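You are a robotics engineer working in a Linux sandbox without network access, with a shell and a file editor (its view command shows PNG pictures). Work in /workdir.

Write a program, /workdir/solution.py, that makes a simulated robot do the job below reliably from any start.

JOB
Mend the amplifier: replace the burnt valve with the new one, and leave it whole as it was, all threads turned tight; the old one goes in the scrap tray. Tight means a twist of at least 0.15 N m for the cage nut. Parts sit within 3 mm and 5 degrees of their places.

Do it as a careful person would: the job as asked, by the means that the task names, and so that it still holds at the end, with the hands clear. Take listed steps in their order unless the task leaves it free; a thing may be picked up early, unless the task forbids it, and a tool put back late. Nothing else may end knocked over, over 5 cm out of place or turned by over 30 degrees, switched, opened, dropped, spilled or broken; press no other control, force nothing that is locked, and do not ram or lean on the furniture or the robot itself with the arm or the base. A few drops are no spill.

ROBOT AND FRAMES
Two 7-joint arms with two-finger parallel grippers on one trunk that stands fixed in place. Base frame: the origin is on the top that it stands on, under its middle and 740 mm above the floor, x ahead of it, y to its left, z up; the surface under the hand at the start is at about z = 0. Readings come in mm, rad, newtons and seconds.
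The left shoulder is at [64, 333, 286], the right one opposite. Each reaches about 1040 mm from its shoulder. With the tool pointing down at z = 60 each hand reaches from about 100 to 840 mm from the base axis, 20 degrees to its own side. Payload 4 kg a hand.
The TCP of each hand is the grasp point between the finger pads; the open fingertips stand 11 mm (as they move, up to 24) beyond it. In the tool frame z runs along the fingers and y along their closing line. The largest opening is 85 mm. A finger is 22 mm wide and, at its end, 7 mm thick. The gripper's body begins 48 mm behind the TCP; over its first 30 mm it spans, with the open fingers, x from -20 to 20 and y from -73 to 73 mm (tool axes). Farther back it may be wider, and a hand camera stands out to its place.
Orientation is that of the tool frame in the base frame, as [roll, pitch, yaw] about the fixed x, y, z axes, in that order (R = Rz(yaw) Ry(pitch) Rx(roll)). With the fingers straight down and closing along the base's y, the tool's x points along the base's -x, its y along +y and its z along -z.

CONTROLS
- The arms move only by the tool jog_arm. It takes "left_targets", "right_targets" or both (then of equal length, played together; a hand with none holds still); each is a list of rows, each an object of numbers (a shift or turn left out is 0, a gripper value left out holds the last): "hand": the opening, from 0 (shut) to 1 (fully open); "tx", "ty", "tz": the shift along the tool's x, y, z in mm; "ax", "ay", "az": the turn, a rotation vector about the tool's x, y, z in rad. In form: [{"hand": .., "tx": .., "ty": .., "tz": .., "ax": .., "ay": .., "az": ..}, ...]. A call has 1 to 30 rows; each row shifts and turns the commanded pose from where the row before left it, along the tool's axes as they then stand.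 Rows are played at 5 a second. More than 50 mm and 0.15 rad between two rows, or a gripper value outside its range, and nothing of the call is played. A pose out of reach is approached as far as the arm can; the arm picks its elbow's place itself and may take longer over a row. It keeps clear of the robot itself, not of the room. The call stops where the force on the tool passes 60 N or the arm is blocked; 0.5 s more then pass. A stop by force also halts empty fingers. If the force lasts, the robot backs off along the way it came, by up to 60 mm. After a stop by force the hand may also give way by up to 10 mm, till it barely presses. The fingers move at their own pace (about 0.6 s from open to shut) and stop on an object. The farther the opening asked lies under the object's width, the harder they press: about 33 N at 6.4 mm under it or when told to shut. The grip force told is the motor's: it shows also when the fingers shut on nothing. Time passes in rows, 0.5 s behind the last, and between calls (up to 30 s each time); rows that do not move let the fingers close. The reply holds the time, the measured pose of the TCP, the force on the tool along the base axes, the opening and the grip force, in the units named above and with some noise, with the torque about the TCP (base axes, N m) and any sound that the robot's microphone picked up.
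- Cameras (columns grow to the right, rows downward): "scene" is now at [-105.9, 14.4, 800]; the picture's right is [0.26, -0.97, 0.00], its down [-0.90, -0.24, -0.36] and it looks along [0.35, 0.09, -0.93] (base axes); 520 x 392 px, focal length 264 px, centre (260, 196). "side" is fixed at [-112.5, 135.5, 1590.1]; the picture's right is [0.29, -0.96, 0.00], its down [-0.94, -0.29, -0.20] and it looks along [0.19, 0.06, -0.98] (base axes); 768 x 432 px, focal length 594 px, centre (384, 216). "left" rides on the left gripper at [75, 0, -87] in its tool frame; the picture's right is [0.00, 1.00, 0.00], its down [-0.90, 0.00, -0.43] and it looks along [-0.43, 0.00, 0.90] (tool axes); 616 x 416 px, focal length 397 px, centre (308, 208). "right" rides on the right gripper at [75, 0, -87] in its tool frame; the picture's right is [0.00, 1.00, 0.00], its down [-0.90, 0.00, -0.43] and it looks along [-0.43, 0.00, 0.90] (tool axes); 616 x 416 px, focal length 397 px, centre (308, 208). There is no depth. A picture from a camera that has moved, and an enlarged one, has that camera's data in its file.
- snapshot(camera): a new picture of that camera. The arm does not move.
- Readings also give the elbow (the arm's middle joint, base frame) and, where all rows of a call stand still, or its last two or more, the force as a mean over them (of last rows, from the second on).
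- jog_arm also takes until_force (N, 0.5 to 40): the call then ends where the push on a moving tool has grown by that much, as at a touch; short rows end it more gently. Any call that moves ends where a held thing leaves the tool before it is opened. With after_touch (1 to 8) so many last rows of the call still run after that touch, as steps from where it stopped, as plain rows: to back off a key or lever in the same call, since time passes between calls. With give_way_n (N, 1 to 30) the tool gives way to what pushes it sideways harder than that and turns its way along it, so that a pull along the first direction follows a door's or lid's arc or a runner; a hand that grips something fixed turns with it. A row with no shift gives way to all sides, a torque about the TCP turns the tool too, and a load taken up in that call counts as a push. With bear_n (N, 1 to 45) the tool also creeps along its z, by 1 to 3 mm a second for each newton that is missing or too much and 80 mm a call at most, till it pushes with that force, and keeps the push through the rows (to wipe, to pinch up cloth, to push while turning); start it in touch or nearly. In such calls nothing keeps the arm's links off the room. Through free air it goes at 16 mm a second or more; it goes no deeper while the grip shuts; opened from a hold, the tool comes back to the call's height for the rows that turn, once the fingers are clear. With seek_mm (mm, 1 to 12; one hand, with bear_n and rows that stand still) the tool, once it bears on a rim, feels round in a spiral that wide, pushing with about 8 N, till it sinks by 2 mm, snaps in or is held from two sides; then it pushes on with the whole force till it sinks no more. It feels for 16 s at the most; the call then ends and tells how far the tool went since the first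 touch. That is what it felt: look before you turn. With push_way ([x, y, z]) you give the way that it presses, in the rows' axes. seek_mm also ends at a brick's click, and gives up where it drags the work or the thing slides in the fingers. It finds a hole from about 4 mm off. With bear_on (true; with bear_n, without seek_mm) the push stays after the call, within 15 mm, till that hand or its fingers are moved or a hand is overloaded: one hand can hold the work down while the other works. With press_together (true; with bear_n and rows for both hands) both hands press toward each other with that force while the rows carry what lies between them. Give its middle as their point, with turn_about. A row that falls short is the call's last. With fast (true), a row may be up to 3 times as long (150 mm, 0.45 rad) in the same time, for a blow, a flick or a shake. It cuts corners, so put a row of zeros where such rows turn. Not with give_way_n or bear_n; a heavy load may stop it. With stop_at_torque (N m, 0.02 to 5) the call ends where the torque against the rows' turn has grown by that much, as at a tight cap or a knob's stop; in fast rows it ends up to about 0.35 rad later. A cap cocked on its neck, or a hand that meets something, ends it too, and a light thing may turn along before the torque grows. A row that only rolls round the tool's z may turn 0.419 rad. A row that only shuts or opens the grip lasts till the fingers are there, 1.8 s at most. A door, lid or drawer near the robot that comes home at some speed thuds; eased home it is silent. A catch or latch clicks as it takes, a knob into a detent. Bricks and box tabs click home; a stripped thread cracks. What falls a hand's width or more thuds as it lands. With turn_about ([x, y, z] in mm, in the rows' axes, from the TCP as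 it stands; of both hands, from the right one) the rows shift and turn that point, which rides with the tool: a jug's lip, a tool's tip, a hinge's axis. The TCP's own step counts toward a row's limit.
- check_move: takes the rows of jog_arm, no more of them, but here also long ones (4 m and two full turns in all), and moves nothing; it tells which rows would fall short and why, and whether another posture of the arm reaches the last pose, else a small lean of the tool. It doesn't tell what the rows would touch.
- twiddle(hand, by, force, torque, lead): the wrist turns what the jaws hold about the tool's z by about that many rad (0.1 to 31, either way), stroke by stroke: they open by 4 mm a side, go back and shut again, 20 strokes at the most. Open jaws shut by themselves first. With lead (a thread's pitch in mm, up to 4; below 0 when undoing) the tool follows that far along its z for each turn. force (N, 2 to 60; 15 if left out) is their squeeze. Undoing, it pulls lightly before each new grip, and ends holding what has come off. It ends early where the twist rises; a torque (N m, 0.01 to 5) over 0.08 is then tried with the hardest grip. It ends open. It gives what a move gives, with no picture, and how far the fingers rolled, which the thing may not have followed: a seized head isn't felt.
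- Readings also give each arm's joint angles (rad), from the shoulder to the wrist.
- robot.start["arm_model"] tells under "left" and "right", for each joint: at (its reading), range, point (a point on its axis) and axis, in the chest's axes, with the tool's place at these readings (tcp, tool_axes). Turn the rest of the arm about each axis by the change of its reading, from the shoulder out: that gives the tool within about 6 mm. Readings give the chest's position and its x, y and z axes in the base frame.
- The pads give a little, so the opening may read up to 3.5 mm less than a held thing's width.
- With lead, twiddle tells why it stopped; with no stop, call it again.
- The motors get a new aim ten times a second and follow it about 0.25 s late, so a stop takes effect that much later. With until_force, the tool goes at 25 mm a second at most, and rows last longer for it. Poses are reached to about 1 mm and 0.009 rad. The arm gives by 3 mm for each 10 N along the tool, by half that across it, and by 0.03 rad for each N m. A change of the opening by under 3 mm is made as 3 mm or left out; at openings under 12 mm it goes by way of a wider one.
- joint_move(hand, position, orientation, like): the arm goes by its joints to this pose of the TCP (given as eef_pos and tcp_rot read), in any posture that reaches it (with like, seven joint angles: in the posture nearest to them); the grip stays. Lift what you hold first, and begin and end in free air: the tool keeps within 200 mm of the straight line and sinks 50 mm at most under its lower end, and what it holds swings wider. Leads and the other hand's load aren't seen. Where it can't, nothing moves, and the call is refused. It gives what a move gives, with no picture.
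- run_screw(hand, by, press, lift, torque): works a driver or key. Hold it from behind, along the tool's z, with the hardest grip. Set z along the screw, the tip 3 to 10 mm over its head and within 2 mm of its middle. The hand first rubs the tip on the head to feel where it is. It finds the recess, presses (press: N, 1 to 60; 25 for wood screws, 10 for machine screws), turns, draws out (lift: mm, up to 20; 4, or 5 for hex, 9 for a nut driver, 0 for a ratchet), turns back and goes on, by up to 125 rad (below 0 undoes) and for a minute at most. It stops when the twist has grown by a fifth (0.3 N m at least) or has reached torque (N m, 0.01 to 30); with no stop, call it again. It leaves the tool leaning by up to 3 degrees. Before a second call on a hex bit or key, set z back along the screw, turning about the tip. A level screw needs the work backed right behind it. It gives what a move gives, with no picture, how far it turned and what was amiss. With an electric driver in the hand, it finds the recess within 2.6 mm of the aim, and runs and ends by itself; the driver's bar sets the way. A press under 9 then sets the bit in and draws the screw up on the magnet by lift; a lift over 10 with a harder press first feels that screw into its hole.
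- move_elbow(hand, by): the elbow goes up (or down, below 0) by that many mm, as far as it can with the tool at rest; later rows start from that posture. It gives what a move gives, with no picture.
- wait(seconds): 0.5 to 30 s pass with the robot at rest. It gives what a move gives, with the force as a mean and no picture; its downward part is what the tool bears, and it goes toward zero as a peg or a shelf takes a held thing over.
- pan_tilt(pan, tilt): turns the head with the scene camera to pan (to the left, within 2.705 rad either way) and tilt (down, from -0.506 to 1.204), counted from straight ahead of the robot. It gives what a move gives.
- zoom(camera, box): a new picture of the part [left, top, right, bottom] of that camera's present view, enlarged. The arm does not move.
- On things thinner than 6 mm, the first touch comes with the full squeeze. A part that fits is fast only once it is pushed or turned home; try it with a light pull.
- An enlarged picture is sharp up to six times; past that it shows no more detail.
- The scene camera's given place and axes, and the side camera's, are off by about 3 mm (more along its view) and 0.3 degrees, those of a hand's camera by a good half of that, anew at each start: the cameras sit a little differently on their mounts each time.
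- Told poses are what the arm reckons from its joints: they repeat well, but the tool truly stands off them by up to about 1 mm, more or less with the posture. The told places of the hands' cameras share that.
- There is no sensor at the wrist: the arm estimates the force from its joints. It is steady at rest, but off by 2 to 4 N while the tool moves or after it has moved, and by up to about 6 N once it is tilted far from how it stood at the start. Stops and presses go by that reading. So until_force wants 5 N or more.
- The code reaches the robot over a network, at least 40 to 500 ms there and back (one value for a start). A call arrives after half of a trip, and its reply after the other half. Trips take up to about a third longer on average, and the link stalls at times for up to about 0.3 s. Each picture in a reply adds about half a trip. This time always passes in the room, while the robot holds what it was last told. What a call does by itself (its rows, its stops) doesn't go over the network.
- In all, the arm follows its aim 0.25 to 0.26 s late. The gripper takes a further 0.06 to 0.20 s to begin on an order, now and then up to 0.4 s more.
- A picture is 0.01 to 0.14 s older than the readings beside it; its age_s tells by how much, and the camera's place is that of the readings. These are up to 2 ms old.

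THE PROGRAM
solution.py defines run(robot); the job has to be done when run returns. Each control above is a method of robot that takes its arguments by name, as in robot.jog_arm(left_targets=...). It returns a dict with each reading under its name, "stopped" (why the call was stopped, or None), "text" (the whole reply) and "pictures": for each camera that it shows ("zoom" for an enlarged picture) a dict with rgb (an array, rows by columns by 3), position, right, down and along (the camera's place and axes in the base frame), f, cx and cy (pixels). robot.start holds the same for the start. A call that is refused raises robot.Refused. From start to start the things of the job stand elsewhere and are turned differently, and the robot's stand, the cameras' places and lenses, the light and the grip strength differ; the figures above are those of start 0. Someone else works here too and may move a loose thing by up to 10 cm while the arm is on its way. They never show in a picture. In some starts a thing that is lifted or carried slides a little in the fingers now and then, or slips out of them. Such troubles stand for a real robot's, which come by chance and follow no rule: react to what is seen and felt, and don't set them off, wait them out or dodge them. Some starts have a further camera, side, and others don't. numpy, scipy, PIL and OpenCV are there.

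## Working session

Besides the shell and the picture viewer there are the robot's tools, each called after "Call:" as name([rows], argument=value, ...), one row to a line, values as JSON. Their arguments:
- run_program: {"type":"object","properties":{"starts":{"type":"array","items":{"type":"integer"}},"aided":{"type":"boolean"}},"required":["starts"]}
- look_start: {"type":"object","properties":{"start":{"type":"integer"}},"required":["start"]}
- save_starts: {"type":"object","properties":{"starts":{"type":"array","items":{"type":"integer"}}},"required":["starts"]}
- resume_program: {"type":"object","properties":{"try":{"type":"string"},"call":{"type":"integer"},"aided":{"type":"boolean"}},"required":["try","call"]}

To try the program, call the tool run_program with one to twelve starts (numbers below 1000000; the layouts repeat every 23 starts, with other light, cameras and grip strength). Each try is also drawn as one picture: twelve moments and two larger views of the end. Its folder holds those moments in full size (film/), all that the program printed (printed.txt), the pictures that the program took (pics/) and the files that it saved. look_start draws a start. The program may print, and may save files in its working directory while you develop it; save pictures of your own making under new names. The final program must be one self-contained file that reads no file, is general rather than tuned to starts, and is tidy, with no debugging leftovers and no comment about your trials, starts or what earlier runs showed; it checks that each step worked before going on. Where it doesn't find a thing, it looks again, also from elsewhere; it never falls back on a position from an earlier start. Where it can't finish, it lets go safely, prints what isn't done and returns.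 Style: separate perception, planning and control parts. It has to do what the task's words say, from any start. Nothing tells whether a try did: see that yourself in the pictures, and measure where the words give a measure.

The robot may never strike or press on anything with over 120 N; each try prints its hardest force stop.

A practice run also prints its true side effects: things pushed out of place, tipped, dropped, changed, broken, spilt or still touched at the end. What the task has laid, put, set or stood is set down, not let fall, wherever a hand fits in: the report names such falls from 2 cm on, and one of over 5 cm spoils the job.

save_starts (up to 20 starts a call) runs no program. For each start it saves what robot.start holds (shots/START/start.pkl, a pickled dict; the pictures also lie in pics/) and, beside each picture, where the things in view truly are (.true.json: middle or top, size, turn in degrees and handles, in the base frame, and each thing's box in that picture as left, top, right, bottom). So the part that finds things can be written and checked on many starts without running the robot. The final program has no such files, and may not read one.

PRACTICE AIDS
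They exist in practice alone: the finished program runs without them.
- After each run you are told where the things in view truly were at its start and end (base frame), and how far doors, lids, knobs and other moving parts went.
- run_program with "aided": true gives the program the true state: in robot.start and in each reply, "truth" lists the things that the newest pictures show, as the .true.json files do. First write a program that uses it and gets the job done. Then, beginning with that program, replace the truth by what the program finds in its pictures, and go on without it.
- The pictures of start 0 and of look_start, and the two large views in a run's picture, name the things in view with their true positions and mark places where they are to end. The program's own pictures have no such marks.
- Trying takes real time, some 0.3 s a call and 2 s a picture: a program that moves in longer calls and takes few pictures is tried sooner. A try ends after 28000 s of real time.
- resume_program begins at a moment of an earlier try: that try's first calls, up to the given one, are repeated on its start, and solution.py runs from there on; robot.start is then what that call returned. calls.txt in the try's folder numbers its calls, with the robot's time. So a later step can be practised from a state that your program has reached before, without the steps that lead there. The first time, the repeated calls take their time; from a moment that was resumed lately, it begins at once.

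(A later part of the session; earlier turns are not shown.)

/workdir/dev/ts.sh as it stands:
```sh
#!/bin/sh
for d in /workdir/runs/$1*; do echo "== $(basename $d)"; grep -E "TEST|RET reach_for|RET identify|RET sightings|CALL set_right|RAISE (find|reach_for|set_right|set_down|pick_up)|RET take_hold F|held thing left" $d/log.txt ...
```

```bash
cd /workdir && dev/ts.sh 036 | cut -c1-500
```

```text
== 036_start0
[90 0 23.8 0 0 12 ]  drop cage nut at [ 293 -118.4] foot 70 tilt 0 l  S L  [90 0 23.8 0 0 12 ]  ok 
[90 0 23.8 0 0 12 ]  drop cage nut at [242.2 -56.7] foot 139 tilt 0 l  S L  [120 30 23.8 30 0 3.1]  SR L  [90 0 23.8 0 0 12 ]  ok 
[90 0 23.8 0 0 12 ]  drop cage nut at [ 359.5 -102.3] foot 70 tilt 0 l  S L  [90 0 23.8 0 0 12 ]  ok 
[90 0 23.8 0 0 12 ]  drop cage nut at [211.4 -14.3] foot 190 tilt 0 l  S L  [144 60 23.8 -30 0 2.4]  SR L  [90 0 23.8 0 0 12 ]  ok 

== 036_start2
[90 0 23.8 0 0 12 ]  drop cage nut at [305.9 -58.2] foot 114 tilt 0 L  l  S l  l  S L  [169 -30 21 0 90 -60.2]  l  s  s  S l  l  S l  S L  [143.8 0 21 0 90 -16.3]  SR L  L  [150.8 -45 23.8 45 0 0.7]  SLIP RAISE pick_up Dropped  l  S L  [90 0 23.8 0 0 12 ]  ok 
[90 0 23.8 0 0 12 ]  SLIP 
== 036_start3
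[90 0 23.8 0 0 12 ]  SLIP 
== 036_start6
[90 0 23.8 0 0 12 ]  drop cage nut at [ 412.4 -174.9] foot 40 tilt 50 l  S L  [90 0 23.8 0 0 12 ]  ok 
[90 0 23.8 0 0 12 ]  drop cage nut at [270.3 -35.7] foot 138 tilt 0 l  S L  [105 30 23.8 30 0 3.6]  SR L  [90 0 23.8 0 0 12 ]  ok 
[90 0 23.8 0 0 12 ]  drop cage nut at [292.1 -63 ] foot 137 tilt 0 l  S L  [ 92.4 -45 23.8 45 0 -0.3]  SR L  [90 0 23.8 0 0 12 ]  ok 
[90 0 23.8 0 0 12 ]  drop cage nut at [233.6 -11.7] foot 205 tilt 0 l  S L  RAISE reach_for Unreachable the cage nut lies where the hand cannot get at it RAISE pick_up Unreachable the cage nut lies where the hand cannot get at it ok 

== 036_start7
[90 0 23.8 0 0 12 ]  drop cage nut at [208.1 -81.7] foot 139 tilt 0 l  S L  [285 -12 23.8 -12 0 -11.4]  SR L  [90 0 23.8 0 0 12 ]  ok 
[90 0 23.8 0 0 12 ]  drop cage nut at [138 -22.3] foot 205 tilt 0 l  S L  RAISE reach_for Unreachable the cage nut lies where the hand cannot get at it RAISE pick_up Unreachable the cage nut lies where the hand cannot get at it failed 
== 036_start8
[90 0 23.8 0 0 12 ]  drop cage nut at [301.6 -68.3] foot 70 tilt 0 l  S L  [90 0 23.8 0 0 12 ]  ok 
[90 0 23.8 0 0 12 ]  drop cage nut at [180.2 -11.3] foot 190 tilt 0 L  L  [ 81.5 -45 21 0 90 -21.8]  L  L  [ 82.1 30 21 0 90 -23.3]  take_hold False  L  L  [ 82.3 -30 21 0 90 -23.2]  L  L  [112.1 45 21 0 90 -24.8]  L  L  [142.3 45 21 0 90 -25.7]  L  L  [ 21.9 -45 21 0 90 -26.2]  L  L  [111.8 30 21 0 90 -26.3]  take_hold False  L  L  [112 60 21 0 90 -26.3]  L  L  [112.1 -30 21 0 90 -26.3]  L  L  [ 52.2 30 21 0 90 -26.8]  RAISE pick_up Unfinished the cage nut could not be picked up failed 
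```

```bash
cd /workdir/dev; cat build.sh; wc -l src/*; cat src/a_head.py; cat src/b_perception.py
```

```text
#!/bin/sh
cd /workdir/dev
cat src/a_head.py src/b_perception.py src/c_planning.py > per.py
cat src/[a-e]_*.py > final.py
if [ "$1" = final ]; then cp final.py ../solution.py; elif [ -n "$1" ]; then cat final.py src/z_dev.py tests/$1.py > ../solution.py; else cat final.py src/z_dev.py > ../solution.py; fi
python3 -m pyflakes final.py 2>/dev/null; python3 -c "import ast;ast.parse(open('/workdir/solution.py').read())"; wc -l final.py
  233 src/a_head.py
  280 src/b_perception.py
  280 src/c_planning.py
  182 src/d_arm.py
  617 src/e_job.py
   81 src/z_dev.py
 1673 total
"""Replace the burnt valve of the amplifier with the new one.

The right arm takes off the cage nuts, the cage, the clamp caps and the clamp, lays the burnt valve in the
scrap tray, plugs in the new one and puts everything back. Lengths are in mm and angles in degrees. A pose
is (x, y, z, yaw) in the base frame, z being the height of the thing's foot.
"""
from collections import namedtuple
from dataclasses import dataclass, replace
from functools import cached_property

import cv2
import numpy as np
from scipy import ndimage
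from scipy.optimize import least_squares
from scipy.spatial.transform import Rotation


class Unfinished(Exception):
    """A step cannot be done."""


class Unreachable(Unfinished):
    """The hand cannot get at a thing where it lies."""


class Dropped(Exception):
    """The held part has left the fingers."""


# ======================================================================================================
# Geometry of the parts
# ======================================================================================================

def heading(degrees):
    angle = np.radians(degrees)
    return np.stack([np.cos(angle), np.sin(angle)], -1)


def bearing(vector):
    return float(np.degrees(np.arctan2(vector[1], vector[0])))


def about_z(degrees):
    cos, sin = heading(degrees)
    return np.array([[cos, -sin, 0], [sin, cos, 0], [0, 0, 1]])


def apart(first, second):
    """Horizontal distance."""
    return float(np.hypot(first[0] - second[0], first[1] - second[1]))


def nearest_angle(angle, wanted, period=180):
    return wanted + (angle - wanted + period / 2) % period - period / 2


def shifted(pose, x=0.0, y=0.0, z=0.0):
    """A pose moved along its own axes."""
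    return pose + np.append(about_z(pose[3]) @ [x, y, z], 0)


# An edge is an array of samples, each a point and a tangent in the part's own frame. A shape is a function
# that gives the edges which a camera at `eye` (in that frame) sees.

def ring(radius, z, x=0.0, y=0.0, arc=(0, 360), count=36):
    way = heading(arc[0] + (arc[1] - arc[0]) * (np.arange(count) + 0.5) / count)
    return np.column_stack([[x, y] + radius * way, np.full(count, z), -way[:, 1], way[:, 0], np.zeros(count)])


def line(start, end, count):
    run = np.subtract(end, start)
    share = (np.arange(count)[:, None] + 0.5) / count
    return np.hstack([start + share * run, np.tile(run / np.linalg.norm(run), (count, 1))])


def oblong(length, width, z, x=0.0, y=0.0, counts=(16, 10)):
    corners = [(x + a * length / 2, y + b * width / 2, z) for a, b in ((-1, -1), (1, -1), (1, 1), (-1, 1))]
    return np.vstack([line(corners[i], corners[(i + 1) % 4], counts[i % 2]) for i in range(4)])


def facing_arc(eye, radius, z, width, far=False):
    middle = bearing(eye) + 180 * far
    return ring(radius, z, arc=(middle - width / 2, middle + width / 2), count=20)


def flanks(eye, radius, low, high):
    side = radius * heading(bearing(eye) + 90)
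    return np.vstack([line((*way, low), (*way, high), 4) for way in (side, -side)])


def dome(eye, radius, z):
    """The skyline of a half ball whose centre is at height z."""
    sight = eye - [0, 0, z]
    distance = np.linalg.norm(sight)
    across = np.append(heading(bearing(eye) + 90), 0)
    axes = np.array([across, np.cross(sight / distance, across), sight / distance])
    arc = ring(radius * np.sqrt(1 - (radius / distance) ** 2), radius ** 2 / distance, arc=(0, 180), count=20)
    return np.hstack([arc[:, :3] @ axes + [0, 0, z], arc[:, 3:] @ axes])


def bore_shape(_eye):
    return [ring(3.15, 15)]


def nut_shape(eye):
    return bore_shape(eye) + [ring(12.05, 15)]


def cap_shape(eye):
    return [facing_arc(eye, 8.4, 0, 150), facing_arc(eye, 8.65, 16.6, 150, far=True), flanks(eye, 8.8, 2, 15)]


def clamp_shape(_eye):
    holes = ((3.5, 64), (3.5, -64), (11.4, 28), (11.4, -28))
    return [oblong(151.6, 34, 3, counts=(16, 6))] + [ring(radius, 3, x, count=12) for radius, x in holes]


def cage_shape(_eye):
    return [oblong(225.4, 67.6, 121, counts=(20, 8)), oblong(69, 8.8, 143.7, counts=(12, 6))]


def valve_shape(eye):
    return [facing_arc(eye, 15.45, 12, 130), facing_arc(eye, 12.95, 35.8, 170), dome(eye, 14.6, 75.5)]


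def socket_shape(_eye):
    return [ring(18.05, 12), ring(3.8, 12, count=16)]


def stand_shape(_eye):
    return [oblong(119.6, 54, 22)]


def tray_shape(_eye):
    return [oblong(159, 118, 35)]


def chassis_shape(_eye):
    """The origin lies between the sockets, x runs along the row of studs and y toward the front."""
    deck = oblong(258.2, 177.4, 55, 0, -44.7, counts=(14, 10))
    capacitors = [ring(9.2, 104, x, -100.7, count=20) for x in (-18, 18)]
    transformers = [oblong(65.3, 29.2, 120.5, x, -96.9, counts=(8, 4)) for x in (-80, 80)]
    return [deck] + capacitors + transformers


def closed_cage_shape(eye):
    cage = [edge + [0, 0, 55, 0, 0, 0] for edge in cage_shape(eye)]
    return cage + [ring(12, 191, x, count=20) for x in (-STUD, STUD)]


def closed_amplifier_shape(eye):
    return chassis_shape(eye)[1:] + closed_cage_shape(eye)


def turned_shape(sections, bores, middle, lean):
    """A part made of cylinders (radius, low, high), leaning toward x about its point at height `middle`."""
    turn = Rotation.from_euler("y", lean, degrees=True).as_matrix()
    rest = {0: middle, 90: max(sections)[0], 180: sections[-1][2] - middle}[lean]
    shift = [0, 0, rest] - turn @ [0, 0, middle]
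    rims = [ring(radius, z, count=int(2.5 * radius)) for radius, *ends in sections for z in ends]
    rims += [ring(radius, z, count=16) for radius, z in bores]

    def shape(eye):
        eye = (eye - shift) @ turn
        edges = np.vstack(rims + [flanks(eye, *section) for section in sections])
        rays = edges[:, None, :3] + np.arange(1, 40, 1.5)[:, None] * eye / np.linalg.norm(eye)
        off_axis, z = np.hypot(rays[..., 0], rays[..., 1]), rays[..., 2]
        hidden = [(off_axis < radius - 0.1) & (z > low) & (z < high) for radius, low, high in sections]
        edges = edges[~np.any(hidden, axis=(0, 2))]
        return [np.hstack([edges[:, :3] @ turn.T + shift, edges[:, 3:] @ turn.T])]

    return shape


STUD, PIN, SOCKET = 96.0, 64.0, 28.0    # their distances from the amplifier's origin


@dataclass(frozen=True, eq=False)
class Kind:
    name: str
    shape: object
    size: tuple
    support: float          # share of its edges that a picture has to confirm
    grip: float = 0.0       # height of the TCP over its foot when it is held
    width: float = 0.0      # opening of the fingers shut on it
    opening: float = 0.0    # opening with which it is approached and left
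    home: float = 0.0       # height of its foot when it is in place
    entered: float = 0.0    # its foot comes below this only if it has found its stud, pin or socket
    rim: float = 0.0        # height of its foot when it has missed them
    middle: float = 0.0     # height over its foot of the point about which it is thought to tip

    @property
    def round(self):
        return self.size[0] == self.size[1]


NUT = Kind("cage nut", nut_shape, (25, 25, 15), 0.6, 27, 23.8, 48, 176, 185.5, 188, 9.5)
CAGE = Kind("cage", cage_shape, (226, 68, 145), 0.5, 150, 8.8, 40, 55, 59, 70)
CAP = Kind("clamp cap", cap_shape, (17, 17, 18), 0.7, 27, 16, 35, 146, 152, 157, 9)
CLAMP = Kind("clamp", clamp_shape, (152, 34, 22), 0.5, 30, 6.8, 28, 143, 146.5, 157)
VALVE = Kind("valve", valve_shape, (31, 31, 90), 0.65, 73, 29, 46, 57, 68, 70.3, 55)
STAND = Kind("valve stand", stand_shape, (120, 54, 22), 0.5)
TRAY = Kind("scrap tray", tray_shape, (160, 120, 35), 0.4)
AMPLIFIER = Kind("amplifier", closed_amplifier_shape, (260, 184, 200), 0.45)

IN_STAND = 10.0     # height of the new valve's foot in its stand

# The shapes of the round parts by their lean: 0 upright, 90 lying with the top toward x, 180 upside down.
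POSTURES = {
    NUT: {lean: turned_shape([(8.05, 0, 3.4), (12.25, 3.4, 15)], [(3.3, 0), (3.3, 15)], NUT.middle, lean)
          for lean in (0, 90, 180)},
    CAP: {lean: turned_shape([(8.5, 0, 17.5)], [(2.6, 0)], CAP.middle, lean) for lean in (0, 90, 180)},
    VALVE: {0: valve_shape, 90: turned_shape([(15.4, 12, 32), (14.6, 32, 76)], [], VALVE.middle, 90)},
}


@dataclass(eq=False)
class Thing:
    kind: Kind
    pose: np.ndarray = None
    lean: int = 0               # None while it is not known
    offset: float = None        # its place along the amplifier's row of studs
    spot: np.ndarray = None     # its place on the table while the amplifier is open

    @property
    def shape(self):
        return POSTURES[self.kind][self.lean] if self.lean else self.kind.shape

    @property
    def middle(self):
        """From its pose up to its middle."""
        kind = self.kind
        return np.array([0, 0, {90: kind.size[0] / 2, 180: kind.size[2] - kind.middle}.get(self.lean, kind.middle)])
# ======================================================================================================
# Perception
# ======================================================================================================

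# Support is the share of a shape's edge samples that the picture confirms, and merit their number less the rest's.
Fit = namedtuple("Fit", "pose support merit")

TABLE_GREEN = np.array([112, 142, 105])
MAP_PITCH = 5.0
MAP_POINTS = np.stack(np.meshgrid(np.arange(-50, 700, MAP_PITCH), np.arange(-600, 450, MAP_PITCH),
                                  indexing="ij"), -1)


class View:
    """A picture with its camera; `mount` corrects the told place and axes of the camera."""

    def __init__(self, picture, mount=np.zeros(6)):
        axes = np.array([picture[key] for key in ("right", "down", "along")], float)
        self.picture = picture
        self.eye = np.asarray(picture["position"], float) + mount[:3] @ axes
        self.axes = Rotation.from_rotvec(mount[3:]).as_matrix() @ axes
        self.focal = picture["f"]
        self.centre = np.array([picture["cx"], picture["cy"]]) - 0.5
        self.size = np.array(picture["rgb"].shape[1::-1])

    @cached_property
    def image(self):
        """The picture, smoothed, with its exposure and colour cast evened out by the table's green."""
        image = cv2.GaussianBlur(self.picture["rgb"].astype(np.float32), (0, 0), 0.7)
        table = image[is_table(image)]
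        return image * np.float32(TABLE_GREEN / np.percentile(table, 70, axis=0)) if len(table) > 5000 else image

    @cached_property
    def edge_field(self):
        """Per pixel, the edge's doubled direction as a complex number whose size saturates at one."""
        smooth = cv2.GaussianBlur(self.image, (0, 0), 1.0)
        slope = (cv2.Sobel(smooth, cv2.CV_32F, 1, 0) + 1j * cv2.Sobel(smooth, cv2.CV_32F, 0, 1)) / 8
        return np.pad((slope ** 2).sum(-1) / ((np.abs(slope) ** 2).sum(-1) + 36), 1)

    def project(self, points):
        local = (points - self.eye) @ self.axes.T
        return self.centre + self.focal * local[..., :2] / np.maximum(local[..., 2:], 1.0)

    def shows(self, pixels):
        return ((pixels >= 2) & (pixels <= self.size - 3)).all(-1)

    def sample(self, pixels):
        places = np.float32(pixels).reshape(-1, pixels.shape[-2], 2)
        return cv2.remap(self.image, places, None, cv2.INTER_LINEAR).reshape(*pixels.shape[:-1], 3)

    def colours(self, xy, z):
        """The colours seen at these points of a level plane."""
        return self.sample(self.project(np.insert(np.asarray(xy, float), 2, z, axis=-1)))

    def meets(self, pixel, z):
        """The point at height z that is seen at a pixel."""
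        ray = np.append((pixel - self.centre) / self.focal, 1) @ self.axes
        return self.eye + ray * (z - self.eye[2]) / ray[2]

    def mm_per_pixel(self, pose):
        return float((pose[:3] - self.eye) @ self.axes[2]) / self.focal


def grid(radius, step):
    """Level shifts that fill a disc."""
    ticks = step * np.arange(-np.ceil(radius / step), np.ceil(radius / step) + 1)
    shifts = np.stack([*np.meshgrid(ticks, ticks), np.zeros((len(ticks), len(ticks)))], -1).reshape(-1, 3)
    return shifts[np.linalg.norm(shifts, axis=1) <= radius + step / 2]


def visible_edges(view, shape, pose):
    return np.vstack(shape((view.eye - pose[:3]) @ about_z(pose[3])))


def trace(view, edges, pose, shifts=np.zeros(3)):
    """Where the edge samples fall in the picture, and their normals there."""
    turn = about_z(pose[3]).T
    points = edges[:, :3] @ turn + pose[:3] + shifts
    pixels = view.project(points)
    along = view.project(points + edges[:, 3:] @ turn) - pixels
    along /= np.linalg.norm(along, axis=-1, keepdims=True) + 1e-9
    return pixels, along[..., ::-1] * [1, -1]


def edge_scores(view, shape, pose, shifts):
    pixels, normals = trace(view, visible_edges(view, shape, pose), pose, shifts[:, None])
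    cells = np.clip(np.rint(pixels) + 1, 0, view.size + 1).astype(int)
    facing = (normals[..., 0] - 1j * normals[..., 1]) ** 2
    return (view.edge_field[cells[..., 1], cells[..., 0]] * facing).real.mean(1)


def candidates(view, shape, guess, shifts, turns=(0,), count=1, spacing=12):
    """The best few distinct poses among the shifts and turns of a guess."""
    scores = np.array([edge_scores(view, shape, guess + [0, 0, 0, turn], shifts) for turn in turns])
    for _ in range(count):
        turn, shift = np.unravel_index(scores.argmax(), scores.shape)
        if scores[turn, shift] > -1:
            yield guess + np.append(shifts[shift], turns[turn])
        scores[:, np.linalg.norm(shifts - shifts[shift], axis=1) < spacing] = -1


def edge_offsets(view, pixels, normals, reach):
    """For each sample, the way along its normal to the likeliest edge (NaN where there is none)."""
    ticks = np.arange(-reach - 1, reach + 1.1, 0.5)
    across = pixels[:, None] + ticks[:, None] * normals[:, None]
    beside = normals[:, None, ::-1] * [1, -1]
    profile = sum(view.sample(across + side * beside) for side in (-1, 0, 1)) / 3
    slope = np.linalg.norm(profile[:, 2:] - profile[:, :-2], axis=-1)
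    before, middle, after = slope[:, :-2], slope[:, 1:-1], slope[:, 2:]
    peaks = (middle >= before) & (middle > after) & (middle > 6)
    merit = peaks * np.sqrt(middle) * np.exp(-(ticks[2:-2] / reach) ** 2)
    best = np.arange(len(pixels)), merit.argmax(1)
    bend = np.minimum(before[best] - 2 * middle[best] + after[best], -1e-6)
    offsets = ticks[2:-2][best[1]] + 0.25 * (before[best] - after[best]) / bend
    return np.where((merit[best] > 0) & view.shows(pixels), offsets, np.nan)


def refine(view, shape, start, spread):
    """Fit a shape to the picture's edges; `spread` tells how far each number of the pose may stray."""
    pose = np.array(start, float)
    stiffness = 1 / np.maximum(spread, 1e-3) ** 2
    for reach in (4, 3, 2, 2):
        edges = visible_edges(view, shape, pose)
        pixels, normals = trace(view, edges, pose)
        offsets = edge_offsets(view, pixels, normals, reach)
        seen = np.isfinite(offsets)
        slopes = np.stack([10 * ((trace(view, edges, pose + nudge)[0] - pixels) * normals).sum(1)
                           for nudge in 0.1 * np.eye(4)], 1)[seen]
        misses = offsets[seen]
        for _ in range(5):
            weighted = slopes.T / (1 + (3 * misses / reach) ** 2)
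            change = np.linalg.solve(weighted @ slopes + np.diag(stiffness),
                                     weighted @ offsets[seen] + stiffness * (start - pose))
            misses = offsets[seen] - slopes @ change
        pose += change
    shown, confirmed = max(view.shows(pixels).sum(), 0.7 * len(pixels)), np.sum(np.abs(misses) < 1.2)
    return Fit(pose, confirmed / shown, 2 * confirmed - shown)


def locate(view, shape, guess, radius, swing=0.0, thorough=False):
    """The best fit within `radius` and `swing` of a guess."""
    step = max(2 * view.mm_per_pixel(guess) * (1.5 if swing > 30 and radius > 30 else 1), 0.5)
    extent = np.linalg.norm(visible_edges(view, shape, guess)[:, :2], axis=1).max()
    turn_step = np.degrees(1.5 * step / extent)
    turns = turn_step * np.arange(-np.ceil(swing / turn_step), np.ceil(swing / turn_step) + 1)
    count, spacing = (4, 3) if thorough else (1 + int(radius // 30), 12)
    fits = [refine(view, shape, pose, [3, 3, 0, max(3, turn_step) if swing else 0])
            for pose in candidates(view, shape, guess, grid(radius, step), turns, count, spacing)]
    return max(fits, key=lambda fit: fit.support)


def locate_height(view, shape, guess, below, above):
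    """The fit of a shape whose place is known but for its height."""
    shifts = np.arange(-below, above + 0.1, 0.5)[:, None] * [0, 0, 1]
    return refine(view, shape, next(candidates(view, shape, guess, shifts)), [0.1, 0.1, 3, 0.2])


def recognise(view, kind, guess, radius):
    """The best fit of a part that may have fallen over, and its lean."""
    if not kind.round:
        return locate(view, kind.shape, guess, radius, 90), 0
    options = []
    for lean, shape in POSTURES[kind].items():
        foot = guess[2] if kind is not VALVE else 0 if lean else IN_STAND
        yaws, swing = ((0, 90, 180, 270), 45) if lean == 90 else ((0,), 0)
        options += [(locate(view, shape, np.array([*guess[:2], foot, yaw]), radius, swing, True), lean)
                    for yaw in yaws]
    return max(options, key=lambda option: option[0].merit)


def small_things(view, width):
    """The hand camera's pixels, off its border and the open fingers, at which a thing this wide stands out."""
    size = width / view.mm_per_pixel(view.meets(view.centre, 0))
    image = np.uint8(np.minimum(view.image, 255))
    contrast = cv2.GaussianBlur(view.image - cv2.medianBlur(image, 1 + 2 * int(1.5 * size)), (0, 0), size / 4)
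    contrast = np.linalg.norm(contrast, axis=-1)
    pixels = np.argwhere((contrast == ndimage.maximum_filter(contrast, int(size))) & (contrast > 15))[:, ::-1]
    across, down = ((pixels - view.centre) / view.focal).T
    on_fingers = (np.abs(across) > 0.28) & (down > 0.08)
    return pixels[view.shows(pixels - 0.7 * size) & view.shows(pixels + 0.7 * size) & ~on_fingers]


def likeliest(view, kind, places, radius):
    """Those few of the places at which a picture most nearly shows a part, corrected by its fit."""
    def openness(place):
        around = view.colours(place[:2] + (radius + 12) * heading(np.arange(0, 360, 15)), place[2])
        return np.mean(is_table(around) | is_orange(around))

    def shines(place):
        colours = view.colours(place[:2] + grid(radius, 1.5)[:, :2], place[2] + 12)
        return np.mean((colours.mean(-1) > 100) & ~is_table(colours) & ~is_orange(colours)) > 0.04

    rated = []
    places = [place for place in places if shines(place) and (place[2] or openness(place) > 0.15)]
    for place in sorted(places, key=openness, reverse=True)[:20]:
        fit = recognise(view, kind, place, radius)[0]
        if fit.support > 0.5:
            rated.append((fit.support + 0.3 * openness(place), np.array([*fit.pose[:2], *place[2:]])))
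    return [place for _, place in sorted(rated, key=lambda entry: -entry[0])[:4]]


def hues(colours):
    """Logarithms of red over green and of green over blue."""
    logs = np.log(colours + 10)
    return logs[..., 0] - logs[..., 1], logs[..., 1] - logs[..., 2]


def is_table(colours):
    red, yellow = hues(colours)
    return (red < -0.02) & (yellow - red > 0.2)


def is_orange(colours):
    red, yellow = hues(colours)
    return (red > 0.2) & (yellow > 0.4) & (red + yellow > 0.9) & (colours[..., 0] > 110)


def is_wood(colours):
    red, yellow = hues(colours)
    return (red > 0.05) & (red < 0.4) & (red + yellow > 0.33) & (yellow < 0.65) & (colours.mean(-1) > 90)


def is_dark(colours):
    return (colours[..., 1] < 75) & ~is_table(colours) & ~is_orange(colours)


def free_table(view):
    """Map of the bare table top."""
    return ndimage.binary_opening(is_table(view.colours(MAP_POINTS, 0)), iterations=2)


def find_by_colour(view, kind, has_colour, z, swing):
    """Look all over the table for a big thing that shows this colour at height z."""
    free = free_table(view)
    if not free.any():
        return None
    corners = cv2.convexHull(np.argwhere(free)[:, ::-1].astype(np.int32))
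    table = cv2.fillConvexPoly(np.zeros(free.shape, np.uint8), corners, 1) > 0
    matches = has_colour(view.colours(MAP_POINTS, z)) & table & (MAP_POINTS[..., 0] > -20)
    share = ndimage.uniform_filter(matches.astype(float), int(kind.size[1] / MAP_PITCH))
    fits = []
    while len(fits) < 4 and share.max() > 0.25:
        centre = MAP_POINTS[np.unravel_index(share.argmax(), share.shape)]
        fits.append(locate(view, kind.shape, np.array([*centre, 0, 90]), 0.35 * kind.size[0], swing))
        share[np.linalg.norm(MAP_POINTS - centre, axis=-1) < kind.size[1]] = 0
    best = max(fits, key=lambda fit: fit.support, default=None)
    return best.pose if best and best.support >= 0.7 else None


def find_burnt_side(view, amplifier):
    """The offset of the burnt valve's socket. Its top is an even milky white; a sound one's mirrors."""
    evenness = {}
    for side in (-SOCKET, SOCKET):
        centre = shifted(amplifier, side, z=VALVE.home + 75.5)[:3]
        spots = view.project(centre) + grid(11, 1)[:, :2] / view.mm_per_pixel(centre)
        brightness = np.log(view.sample(spots).mean(-1) + 10)
        evenness[side] = np.percentile(brightness, 15) - brightness.std()
    burnt, sound = sorted(evenness, key=evenness.get, reverse=True)
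    return burnt if evenness[burnt] - evenness[sound] > 0.1 else None


def tray_floor(view, tray):
    """The colours on the tray's floor."""
    spots = np.stack(np.meshgrid(np.arange(-64, 65, 4), np.arange(-44, 45, 4)), -1).reshape(-1, 2)
    return view.colours(tray[:2] + spots @ about_z(tray[3])[:2, :2].T, 15)


def calibrate(sightings, places):
    """The hand camera's mount and the nuts' places, from sightings (picture, nut's index, pixel)."""
    def misfit(guess):
        mount, nuts = guess[:6], np.column_stack([guess[7:].reshape(-1, 2), np.full(len(places), guess[6])])
        misses = [View(picture, mount).project(nuts[index] + [0, 0, NUT.home + 15]) - pixel
                  for picture, index, pixel in sightings]
        return np.concatenate([np.ravel(misses) / 0.4, guess[:7] / scale[:7]])

    scale = np.concatenate([[1.7, 1.7, 3.5, 0.003, 0.003, 0.003, 0.5], np.ones(2 * len(places))])
    best = least_squares(misfit, np.append(np.zeros(7), places), x_scale=scale, loss="soft_l1", f_scale=2).x
    return best[:6], best[7:].reshape(-1, 2)
```

```bash
cd /workdir/dev; cat src/c_planning.py; cat src/d_arm.py
```

```text
# ======================================================================================================
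# Planning
# ======================================================================================================

RIGHT_SHOULDER = np.array([64.0, -333.0, 286.0])
LEFT_SHOULDER = np.array([64.0, 333.0, 286.0])
WRIST = 310.0               # from the TCP back to the wrist joint
CAMERA = np.array([75.0, 0.0, -87.0])   # in the tool's frame
FULL_OPENING = 85.0
FINGERTIP = 24.0            # how far the nearly shut fingers reach beyond the TCP
CRUISE = 250.0              # at this height the fingertips pass over everything
SHELF_X, SHELF_Z = 340.0, 315.0     # farther out than this, the TCP stays that low: a shelf hangs there
STROKE = 3.2                # rad that the hand turns a nut with one grip
LEAST_TILT, GREATEST_TILT = -45, 65     # beyond these, the hand would touch the table
ASKEW_WIDTH = 21.0          # about how wide a nut or cap is that is held at any odd angle

Box = namedtuple("Box", "pose size")

# A way to pick a thing up. Set down with the hand at `tilt_after`, the thing has the lean `lean_after`.
Grasp = namedtuple("Grasp", "yaw tilt width tilt_after lean_after merit")

SURROUNDINGS = [Box(np.zeros(4), (110, 110, 800)),                              # the trunk
                Box(RIGHT_SHOULDER[[0, 1, 2, 2]] * [1, 1, 0, 0], (85, 85, 340)),   # the right arm's foot
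                Box(np.array([725.0, 0, 0, 0]), (200, 2000, 800))]              # the wall


def attitude(yaw, tilt=0.0, roll=0.0):
    """Tool axes: fingers down, the camera toward `yaw`, the fingers then tipped that way by `tilt`."""
    cos, sin = heading(tilt)
    return about_z(yaw) @ [[cos, 0, sin], [0, -1, 0], [sin, 0, -cos]] @ about_z(roll)


def within_reach(tcp, angles):
    wrist = tcp - WRIST * attitude(*angles)[:, 2]
    return 249 < np.linalg.norm(wrist - RIGHT_SHOULDER) < 700


def greatest_yaw(place):
    """How far the camera may swing round a place before it nears the left shoulder."""
    return bearing(LEFT_SHOULDER[:2] - place[:2]) - 42 if apart(LEFT_SHOULDER, place) < 210 else 175.0


def stroke_range(place):
    return greatest_yaw(place) - np.degrees(STROKE), greatest_yaw(place)


def home_pose(amplifier, kind, offset):
    return shifted(amplifier, offset, z=kind.home)


def working_yaw(kind, home, tilt=0.0):
    """The hand's yaw at a part's place in the amplifier. A tilted hand turns its camera off the studs."""
    if tilt:
        return home[3] - 35
    return min(home[3], greatest_yaw(home)) if kind in (NUT, CAP) else home[3]


def amplifier_boxes(amplifier, closed):
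    """The deck, the transformers, the studs, and the cage or what stands under it."""
    inside = [(226, 68, 176), (69, 9, 200)] if closed else [(152, 34, 165)]
    return ([Box(shifted(amplifier, y=-43), (260, 184, 55)), Box(shifted(amplifier, y=-97), (228, 66, 122))]
            + [Box(shifted(amplifier, offset), (6, 6, 191)) for offset in (-STUD, STUD)]
            + [Box(amplifier, size) for size in inside])


def boxes_of(thing):
    length, width, height = thing.kind.size
    if thing.kind is TRAY:
        return ([Box(shifted(thing.pose, x=side * (length / 2 - 2)), (4, width, height)) for side in (-1, 1)]
                + [Box(shifted(thing.pose, y=side * (width / 2 - 2)), (length, 4, height)) for side in (-1, 1)])
    return [Box(thing.pose, thing.kind.size)]


def top_of(box):
    return box.pose[2] + box.size[2]


def distance_to(box, points):
    """From points to a box that stands on the table."""
    local = (points - [*box.pose[:2], 0]) @ about_z(box.pose[3])
    limits = [box.size[0] / 2, box.size[1] / 2, top_of(box)]
    return np.linalg.norm(np.maximum(np.abs(local) - limits, 0), axis=-1)


def level_gap(box, places, kind):
    """The level gap between a box and a part at these places, its length lying along y."""
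    length, width, _ = kind.size
    spine = [np.insert(places + [0, y], 2, 0, axis=-1) for y in np.linspace(-0.5, 0.5, 7) * (length - width)]
    return distance_to(box, np.array(spine)).min(0) - width / 2


def resting_places(view, pixel, boxes):
    """Where a small thing seen at a pixel may lie: on the table, or on top of a broad box."""
    places = []
    for z in {0} | {top_of(box) for box in boxes if min(box.size[:2]) > 40 and top_of(box) < view.eye[2] - 80}:
        place = view.meets(pixel, z + 10) * [1, 1, 0]
        below = max([0] + [top_of(box) for box in boxes if distance_to(box, place) == 0])
        if below == z:
            places.append(np.array([*place[:2], z, 0]))
    return places


def clearance(tcp, angles, opening, boxes):
    """The least gap between the hand, taken as a set of balls, and the boxes."""
    half = opening / 2
    finger = [(x, half + y, z, radius) for x in (-6, 6) for y, z, radius in ((3, 19, 5), (6, 7, 7), (6, -10, 8))]
    linkage = [(0, half + 12, -30, 14), (0, half / 2 + 36, -50, 14), (0, 59, -72, 14), (0, 20, -60, 20),
               (0, 22, -88, 21), (18, 18, -116, 14), (-18, 18, -116, 14), (62, 34, -156, 19)]
    body = [(-42, 0, -97, 17), (-42, 0, -112, 17), (81, 0, -100, 21), (58, 0, -115, 12), (62, 0, -156, 19)]
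    wrist = [(0, 0, -z, 38 if z < 250 else 50) for z in np.arange(135, WRIST + 1, 25)]
    balls = np.vstack([np.multiply(finger + linkage, [1, side, 1, 1]) for side in (-1, 1)] + [body, wrist])
    centres = tcp + balls[:, :3] @ attitude(*angles).T
    return min((distance_to(box, centres) - balls[:, 3]).min() for box in boxes)


def grasp_point(thing, yaw, tilt):
    """The TCP's place. On a low thing, the fingertips' lower corner stays just off the ground."""
    if not thing.lean and (not tilt or thing.kind is VALVE):
        return thing.pose[:3] + [0, 0, thing.kind.grip]
    sine = heading(tilt)[1]
    tip = thing.pose[:3] + [*6 * sine * heading(yaw), 1.5 + 11 * abs(sine)]
    return tip - FINGERTIP * attitude(yaw, tilt)[:, 2]


def grasp_opening(thing, width):
    return width + 12 if thing.lean or thing.pose[2] > 20 else thing.kind.opening


def grasp_choices(thing):
    """Yaws and tilts of the hand, each with the thing's lean away from that yaw (None if held askew)."""
    kind, yaw = thing.kind, thing.pose[3]
    tilts = (0, 12, 30, 45, 60, -12, -30, LEAST_TILT)
    if not kind.round:
        return [(nearest_angle(yaw, 90), 0, 0)]
    if kind is VALVE and thing.lean:
        return [(yaw, 0, -90), (yaw + 180, 0, 90), (yaw + 180, GREATEST_TILT, 90)]
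    if kind is VALVE:
        return [(yaw, tilt, 0) for yaw in range(0, 166, 15) for tilt in (0, -6, -12, -18, -24)]
    if thing.lean == 90:
        return [(yaw + turn, tilt, {0: -90, 180: 90}.get(turn)) for turn in range(0, 360, 30) for tilt in tilts]
    return [(yaw, tilt, thing.lean * (1 if tilt > 0 else -1)) for yaw in range(0, 360, 15) for tilt in tilts]


def turning(kind, tilt, lean):
    """The hand's tilt at which a thing gripped in this way is most nearly upright, and its lean then."""
    greatest = 0 if kind is VALVE else GREATEST_TILT
    options = [(0, 90)] if lean is None else [(tilt - lean + after, abs(after)) for after in (0, 90, -90, 180, -180)]
    return next(option for option in options if LEAST_TILT <= option[0] <= greatest)


def grasps(thing, boxes, failed=()):
    """The ways to pick a loose thing up, the best first: clear of its neighbours, and setting it upright."""
    kind, found = thing.kind, []
    middle_yaw = bearing(thing.pose[:2] - RIGHT_SHOULDER[:2]) + 90
    for yaw, tilt, lean in grasp_choices(thing):
        yaw, width = nearest_angle(yaw, middle_yaw, 360), ASKEW_WIDTH if lean is None else kind.width
        tcp = grasp_point(thing, yaw, tilt)
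        gap = clearance(tcp, (yaw, tilt), grasp_opening(thing, width), boxes)
        if gap < -3 or abs(yaw - middle_yaw) > 165 or not within_reach(tcp, (yaw, tilt)):
            continue
        tilt_after, lean_after = turning(kind, tilt, lean)
        merit = (min(gap, 12) + 5 * min(gap - 4, 0) - 0.03 * abs(yaw - 90) - 0.1 * abs(tilt_after)
                 - 5 * bool(tilt) - lean_after / 5 - 3 * (lean is None) * abs(heading(2 * (yaw - thing.pose[3]))[1])
                 - 15 * sum(abs(yaw - other.yaw) < 25 and abs(tilt - other.tilt) < 15 for other in failed))
        found.append(Grasp(yaw, tilt, width, tilt_after, lean_after, merit))
    return sorted(found, key=lambda grasp: -grasp.merit)


def placings(thing, grasp, boxes):
    """Yaws at which the hand can set a thing down at its spot for a better grasp, each with the thing then."""
    lean = grasp.tilt_after - grasp.tilt
    rated = []
    for yaw in range(0, 181, 15):
        turn = nearest_angle(thing.pose[3] - grasp.yaw, 0, 360) if thing.lean == 90 else 180 * (lean < 0)
        after = replace(thing, pose=np.array([*thing.spot[:3], yaw + turn]), lean=grasp.lean_after)
        tcp, angles = grasp_point(after, yaw, grasp.tilt_after), (yaw, grasp.tilt_after)
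        gap, sequels = clearance(tcp, angles, grasp.width + 12, boxes), grasps(after, boxes)
        if gap > 0 and sequels and within_reach(tcp, angles):
            rated.append((min(gap, 20) + sequels[0].merit - 0.03 * abs(yaw - 90), yaw, after))
    return [entry[1:] for entry in sorted(rated, key=lambda entry: -entry[0])]


def parking_pose(kind, free, boxes):
    """A place on the bare table, handy for the right arm, with room for the part and for the hand."""
    wish = {CAGE: (485, -30), CLAMP: (400, -330)}.get(kind, (430, -220))
    length, width, height = kind.size
    room = MAP_PITCH * ndimage.distance_transform_edt(np.pad(free, 1))[1:-1, 1:-1]
    room = ndimage.minimum_filter1d(room, 1 + int((length - width) / MAP_PITCH), axis=1) - width / 2
    lack = np.maximum(55 - room, 0)
    for box in boxes:
        gap = level_gap(box, MAP_POINTS, kind)
        lack += np.maximum((90 if max(height, box.size[2]) > 60 else 42) - gap, 0)
        room = np.minimum(room, gap)
    reach = np.linalg.norm(MAP_POINTS - RIGHT_SHOULDER[:2], axis=-1)
    usable = (room > 18) & (reach > 270) & (reach < 600) & (MAP_POINTS[..., 0] <= 525)
    if not usable.any():
        raise Unfinished(f"there is no room on the table for the {kind.name}")
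    cost = np.where(usable, np.linalg.norm(MAP_POINTS - wish, axis=-1) + 8 * lack, np.inf)
    return np.array([*MAP_POINTS[np.unravel_index(cost.argmin(), cost.shape)], 0, 90])


def route(start, goal, height):
    """Positions from start to goal by way of a height, which is given up under the shelf."""
    def raised(point):
        return [*point[:2], height if point[0] <= SHELF_X else min(height, SHELF_Z)]

    points = [raised(start), raised(goal), list(goal)]
    outer = max(start, goal, key=lambda point: point[0])
    if height > SHELF_Z and outer[0] > SHELF_X:
        points.insert(1, [SHELF_X, outer[1], height])
    return points


def low_route(start, goal, kind, hang, boxes):
    """Positions from start to goal on which a part, its foot `hang` under the TCP, just clears the boxes."""
    places = np.linspace(start[:2], goal[:2], 2 + int(apart(start, goal) / 30))
    foot = np.full(len(places), 40.0)
    for box in (box for box in boxes if top_of(box) < CRUISE):
        under_part = level_gap(box, places, kind) < (30 if kind.round else 45)
        under_hand = distance_to(box, np.insert(places, 2, 0, axis=1)) < 130
        foot = np.max([foot, under_part * (top_of(box) + 14), under_hand * (top_of(box) - hang - 25)], axis=0)
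    spacings = np.linalg.norm(places[:, None] - places, axis=-1)
    heights = hang + (foot - 1.5 * np.maximum(spacings - 31, 0)).max(1)
    return np.column_stack([places, np.where(places[:, 0] > SHELF_X, np.minimum(heights, SHELF_Z), heights)])


def viewpoints(thing, boxes):
    """Poses close over a thing in which the open hand is clear and its camera sees the thing, the best first.

    A lying part is looked at along its axis, which shows its ends.
    """
    along = nearest_angle(thing.pose[3], 90)
    yaws = [along] if not thing.kind.round else [along, along + 180] * (thing.lean == 90) + [90, 20, 160, 250]
    rated = []
    for rank, yaw in enumerate(yaws):
        for rise in range(90, int(SHELF_Z - thing.pose[2] - thing.kind.grip), 40):
            tcp = thing.pose[:3] + [0, 0, thing.kind.grip + rise]
            sight = np.linspace(thing.pose[:3] + [0, 0, 20], tcp + attitude(yaw) @ CAMERA, 16)
            if (within_reach(tcp, [yaw]) and clearance(tcp, [yaw], FULL_OPENING, boxes) > 12
                    and all(distance_to(box, sight).min() > 0 for box in boxes)):
                rated.append((rise + 25 * rank, np.append(tcp, yaw)))
                break
    return [pose for _, pose in sorted(rated, key=lambda entry: entry[0])]


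def search_stations(place):
    """Poses of the hand from which to look for a thing, the nearest to its last known place first."""
    x, y = np.clip(place[:2], [150, -400], [500, 230])
    x = max(x, 280) if y < -200 else x
    stations = [(280, -380), (470, -330), (190, -150), (470, -110), (190, 50), (450, 110), (200, 250)]
    return ([[x, y + 25, 290, 90], [min(x + 25, 480), y, 290, 20]]
            + [[*station, 300, 90] for station in sorted(stations, key=lambda station: apart(station, place))]
            + [[x, y, 290, min(170, greatest_yaw(np.array([x, y])))]])


def tray_path(spot, yaw):
    """Waypoints that bring a held valve over a spot in the tray, and nearly lay it down there."""
    stages = ((70, 240, 25, 0), (45, 200, 55, 15), (18, 95, 55, 15), (18, 42, 55, 15))
    return np.array([[*(spot - back * heading(yaw)), z, yaw, tilt, roll] for back, z, tilt, roll in stages])


def tray_paths(tray, boxes):
    """The ways in which the hand can lay the valve in the tray, the best first."""
    rated = []
    for yaw in range(100, 226, 5):
        for along in (0, -12, 12, -24, 24):
            path = tray_path(shifted(tray, along)[:2], yaw)
            tcp, angles = path[-1, :3] + [0, 0, 8], path[-1, 3:]
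            gap = clearance(tcp, angles, VALVE.opening, boxes)
            if within_reach(tcp, angles) and gap > -5 and abs(along) + 45 * abs(heading(yaw - tray[3])[0]) < 56:
                rated.append((min(gap, 25) - 0.1 * abs(yaw - 160) - 0.15 * abs(along), path))
    return [path for _, path in sorted(rated, key=lambda entry: -entry[0])]


def probing_offsets(pitch):
    """Where to try for a hole: twice at its reckoned place, then on two rings round that."""
    rings = [pitch * heading(np.arange(0, 360, 60)), 2 * pitch * heading(np.arange(0, 360, 30))]
    return np.vstack([np.zeros((2, 2))] + rings)


# ======================================================================================================
# Control: the arm
# ======================================================================================================

GIVE = 0.3      # mm per N along the tool
RESTS = {"left": ([220, 560, 430], 220, [0.7, -0.43, 1.06, 1.56, 0.38, 1.79, 2.84]),    # place, yaw and posture
         "right": ([300, -150, 330], 90, [0.66, 0.0, 0.0, 1.8, 0.0, 1.4, 0.9])}


class Arm:
    """One arm. A waypoint is (x, y, z), then optionally yaw, tilt and roll as in `attitude`.

    The robot's rows are steps from the commanded pose, so that pose is tracked here as the aim.
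    """

    def __init__(self, robot, side):
        self.robot, self.side, self.reply = robot, side, robot.start
        self.sounds = []
        self.held_width = None
        self.angles = np.array([50.0, 0.0, 0.0])
        self.reset_aim()

    def reading(self, name):
        return np.array(self.reply[f"{self.side}_{name}"], float)

    @property
    def position(self):
        return self.reading("eef_pos")

    @property
    def axes(self):
        return Rotation.from_euler("xyz", self.reading("tcp_rot")).as_matrix()

    @property
    def yaw(self):
        return nearest_angle(bearing(self.axes[:, 0]), self.angles[0], 360)

    @property
    def push(self):
        """The upward force on the tool."""
        return self.reading("ft_force")[2]

    @property
    def width(self):
        return float(self.reading("gripper_width"))

    def reset_aim(self):
        self.aim, self.aim_axes = self.position, self.axes
        if not self.angles[2]:
            self.angles[0] = self.yaw

    def call(self, control, **arguments):
        self.reply = getattr(self.robot, control)(**arguments)
        self.sounds += [line for line in self.reply["text"].splitlines() if line.startswith("heard")]
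        return self.reply["stopped"]

    def heard(self, sound):
        return any(sound in line for line in self.sounds)

    def jog(self, rows, **options):
        """Play rows. Returns whether the touch or twist asked for in the options ended them."""
        stopped = self.call("jog_arm", **{f"{self.side}_targets": rows}, **options)
        fell_short = "out of reach" in self.reply["text"]
        as_asked = bool(stopped) and "asked" in stopped
        if as_asked and "until_force" in options:
            self.aim[2] = self.position[2]
        elif stopped or fell_short:
            self.reset_aim()
        if stopped and not as_asked:
            self.call("wait", seconds=0.6)
        if self.held_width and self.width < self.held_width / 2:
            self.held_width = None
            raise Dropped
        if fell_short or (stopped and not as_asked):
            raise Unfinished(f"the {self.side} arm did not get through: {stopped or 'out of reach'}")
        return as_asked

    def rows(self, waypoints, step, turn_step=8):
        """The rows along straight lines through the waypoints, and the aim and angles where they end."""
        rows, aim, aim_axes, angles = [], self.aim, self.aim_axes, self.angles
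        for waypoint in waypoints:
            start, run = aim, waypoint[:3] - aim
            swing = np.append(waypoint[3:], angles[len(waypoint) - 3:]) - angles
            leftover = Rotation.from_matrix(attitude(*angles).T @ aim_axes).as_rotvec()
            turning = np.abs(swing).sum() + np.degrees(np.linalg.norm(leftover))
            count = int(max(1, np.ceil(np.linalg.norm(run) / step), np.ceil(turning / turn_step)))
            for share in np.arange(1, count + 1) / count:
                axes = attitude(*(angles + share * swing)) @ Rotation.from_rotvec((1 - share) * leftover).as_matrix()
                shift = np.round(aim_axes.T @ (start + share * run - aim), 1)
                turn = np.round(Rotation.from_matrix(aim_axes.T @ axes).as_rotvec(), 3)
                rows.append(dict(zip(("tx", "ty", "tz", "ax", "ay", "az"), [*shift.tolist(), *turn.tolist()])))
                aim, aim_axes = aim + aim_axes @ shift, aim_axes @ Rotation.from_rotvec(turn).as_matrix()
            angles = angles + swing
        return rows, (aim, aim_axes, angles)

    def can_follow(self, waypoints):
        rows, _ = self.rows(waypoints, 150, 25)
        reply = self.robot.check_move(**{f"{self.side}_targets": rows[:30]})
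        return not reply.get(f"{self.side} hand would fall short")

    def move(self, *waypoints, step=45.0, opening=None):
        """Go through the waypoints and come to rest."""
        rows, end = self.rows(waypoints, step)
        if opening is not None:
            rows[0]["hand"] = opening / FULL_OPENING
        rows += [{"tz": 0.0}] * 2
        self.aim, self.aim_axes, self.angles = end
        for first in range(0, len(rows), 30):
            self.jog(rows[first:first + 30])

    def rise(self, by, step=45.0):
        self.move(self.aim + [0, 0, by], step=step)

    def feel(self, z, force=6.0, step=3.0):
        """Go up or down until the TCP is at height z or meets something. Returns whether it met something."""
        rows, end = self.rows([self.aim + [0, 0, z - self.position[2]]], step)
        self.aim, self.aim_axes, self.angles = end
        return any(self.jog(rows[first:first + 30], until_force=force) for first in range(0, len(rows), 30))

    def way_to(self, goal, angles, height=CRUISE):
        """Waypoints from free air to a goal, by way of a height at which nothing is in the way."""
        self.aim = self.position
        if apart(self.aim, goal) < 15 and abs(angles[0] - self.angles[0]) < 20:
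            height = max(self.aim[2], goal[2])
        up, *across = route(self.aim, goal, max(height, goal[2]))
        angles = np.append(angles, np.zeros(3 - len(angles)))
        return [up] + [[*point, *angles] for point in across]

    def travel(self, goal, angles, height=CRUISE, opening=None):
        self.move(*self.way_to(goal, angles, height), opening=opening)

    def settle(self, goal, yaw=None):
        """Go to a place close by, correcting by the readings."""
        for _ in range(3):
            miss, turn = goal - self.position, 0.0 if yaw is None else yaw - self.yaw
            if np.hypot(*miss[:2]) < 0.55 and abs(miss[2]) < 1 and abs(turn) < 0.2:
                return
            miss *= 1 if np.linalg.norm(miss) > 2 else 0.7
            self.move([*(self.aim + miss), self.angles[0] + turn], step=20)

    def grip(self, opening):
        if opening:
            self.held_width = None
        self.jog([{"hand": opening / FULL_OPENING}])

    def stroke(self, way, opening, sink=0.0, **options):
        """Roll the hand by one stroke, clockwise from above if `way` is 1, with the fingers at an opening."""
        sinks = np.diff(np.round(np.linspace(0, sink, 9), 1))
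        rows = [{"az": way * STROKE / 8, "tz": float(part)} for part in sinks]
        self.aim = self.aim + sink * self.aim_axes[:, 2]
        self.aim_axes = self.aim_axes @ about_z(np.degrees(way * STROKE))
        self.angles[0] -= np.degrees(way * STROKE) / 2
        twisted = self.jog([{"hand": opening / FULL_OPENING}] + rows, **options)
        self.angles[0] -= 0 if twisted else np.degrees(way * STROKE) / 2
        return twisted

    def tighten(self, torque):
        """Turn what is between the fingers a little further. Returns whether the torque was reached."""
        stopped = self.call("twiddle", hand=self.side, by=16, lead=1, torque=torque)
        self.reset_aim()
        return bool(stopped) and "torque asked" in stopped

    def unload(self):
        for _ in range(4):
            if self.push > 4:
                self.rise(0.9 * GIVE * self.push, step=2)

    def swing_to_rest(self):
        place, yaw, posture = RESTS[self.side]
        self.call("joint_move", hand=self.side, position=place, like=posture,
                  orientation=Rotation.from_matrix(attitude(yaw)).as_euler("xyz").tolist())
        self.reset_aim()

    def unwind(self):
        """If the upper arm has rolled far over, go to the rest and take up the plain posture there."""
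        if abs(self.reading("joint angles")[2]) > 0.9:
            place, yaw, _ = RESTS[self.side]
            self.travel(place, [yaw], height=290)
            self.call("move_elbow", hand=self.side, by=300)
            self.swing_to_rest()
```

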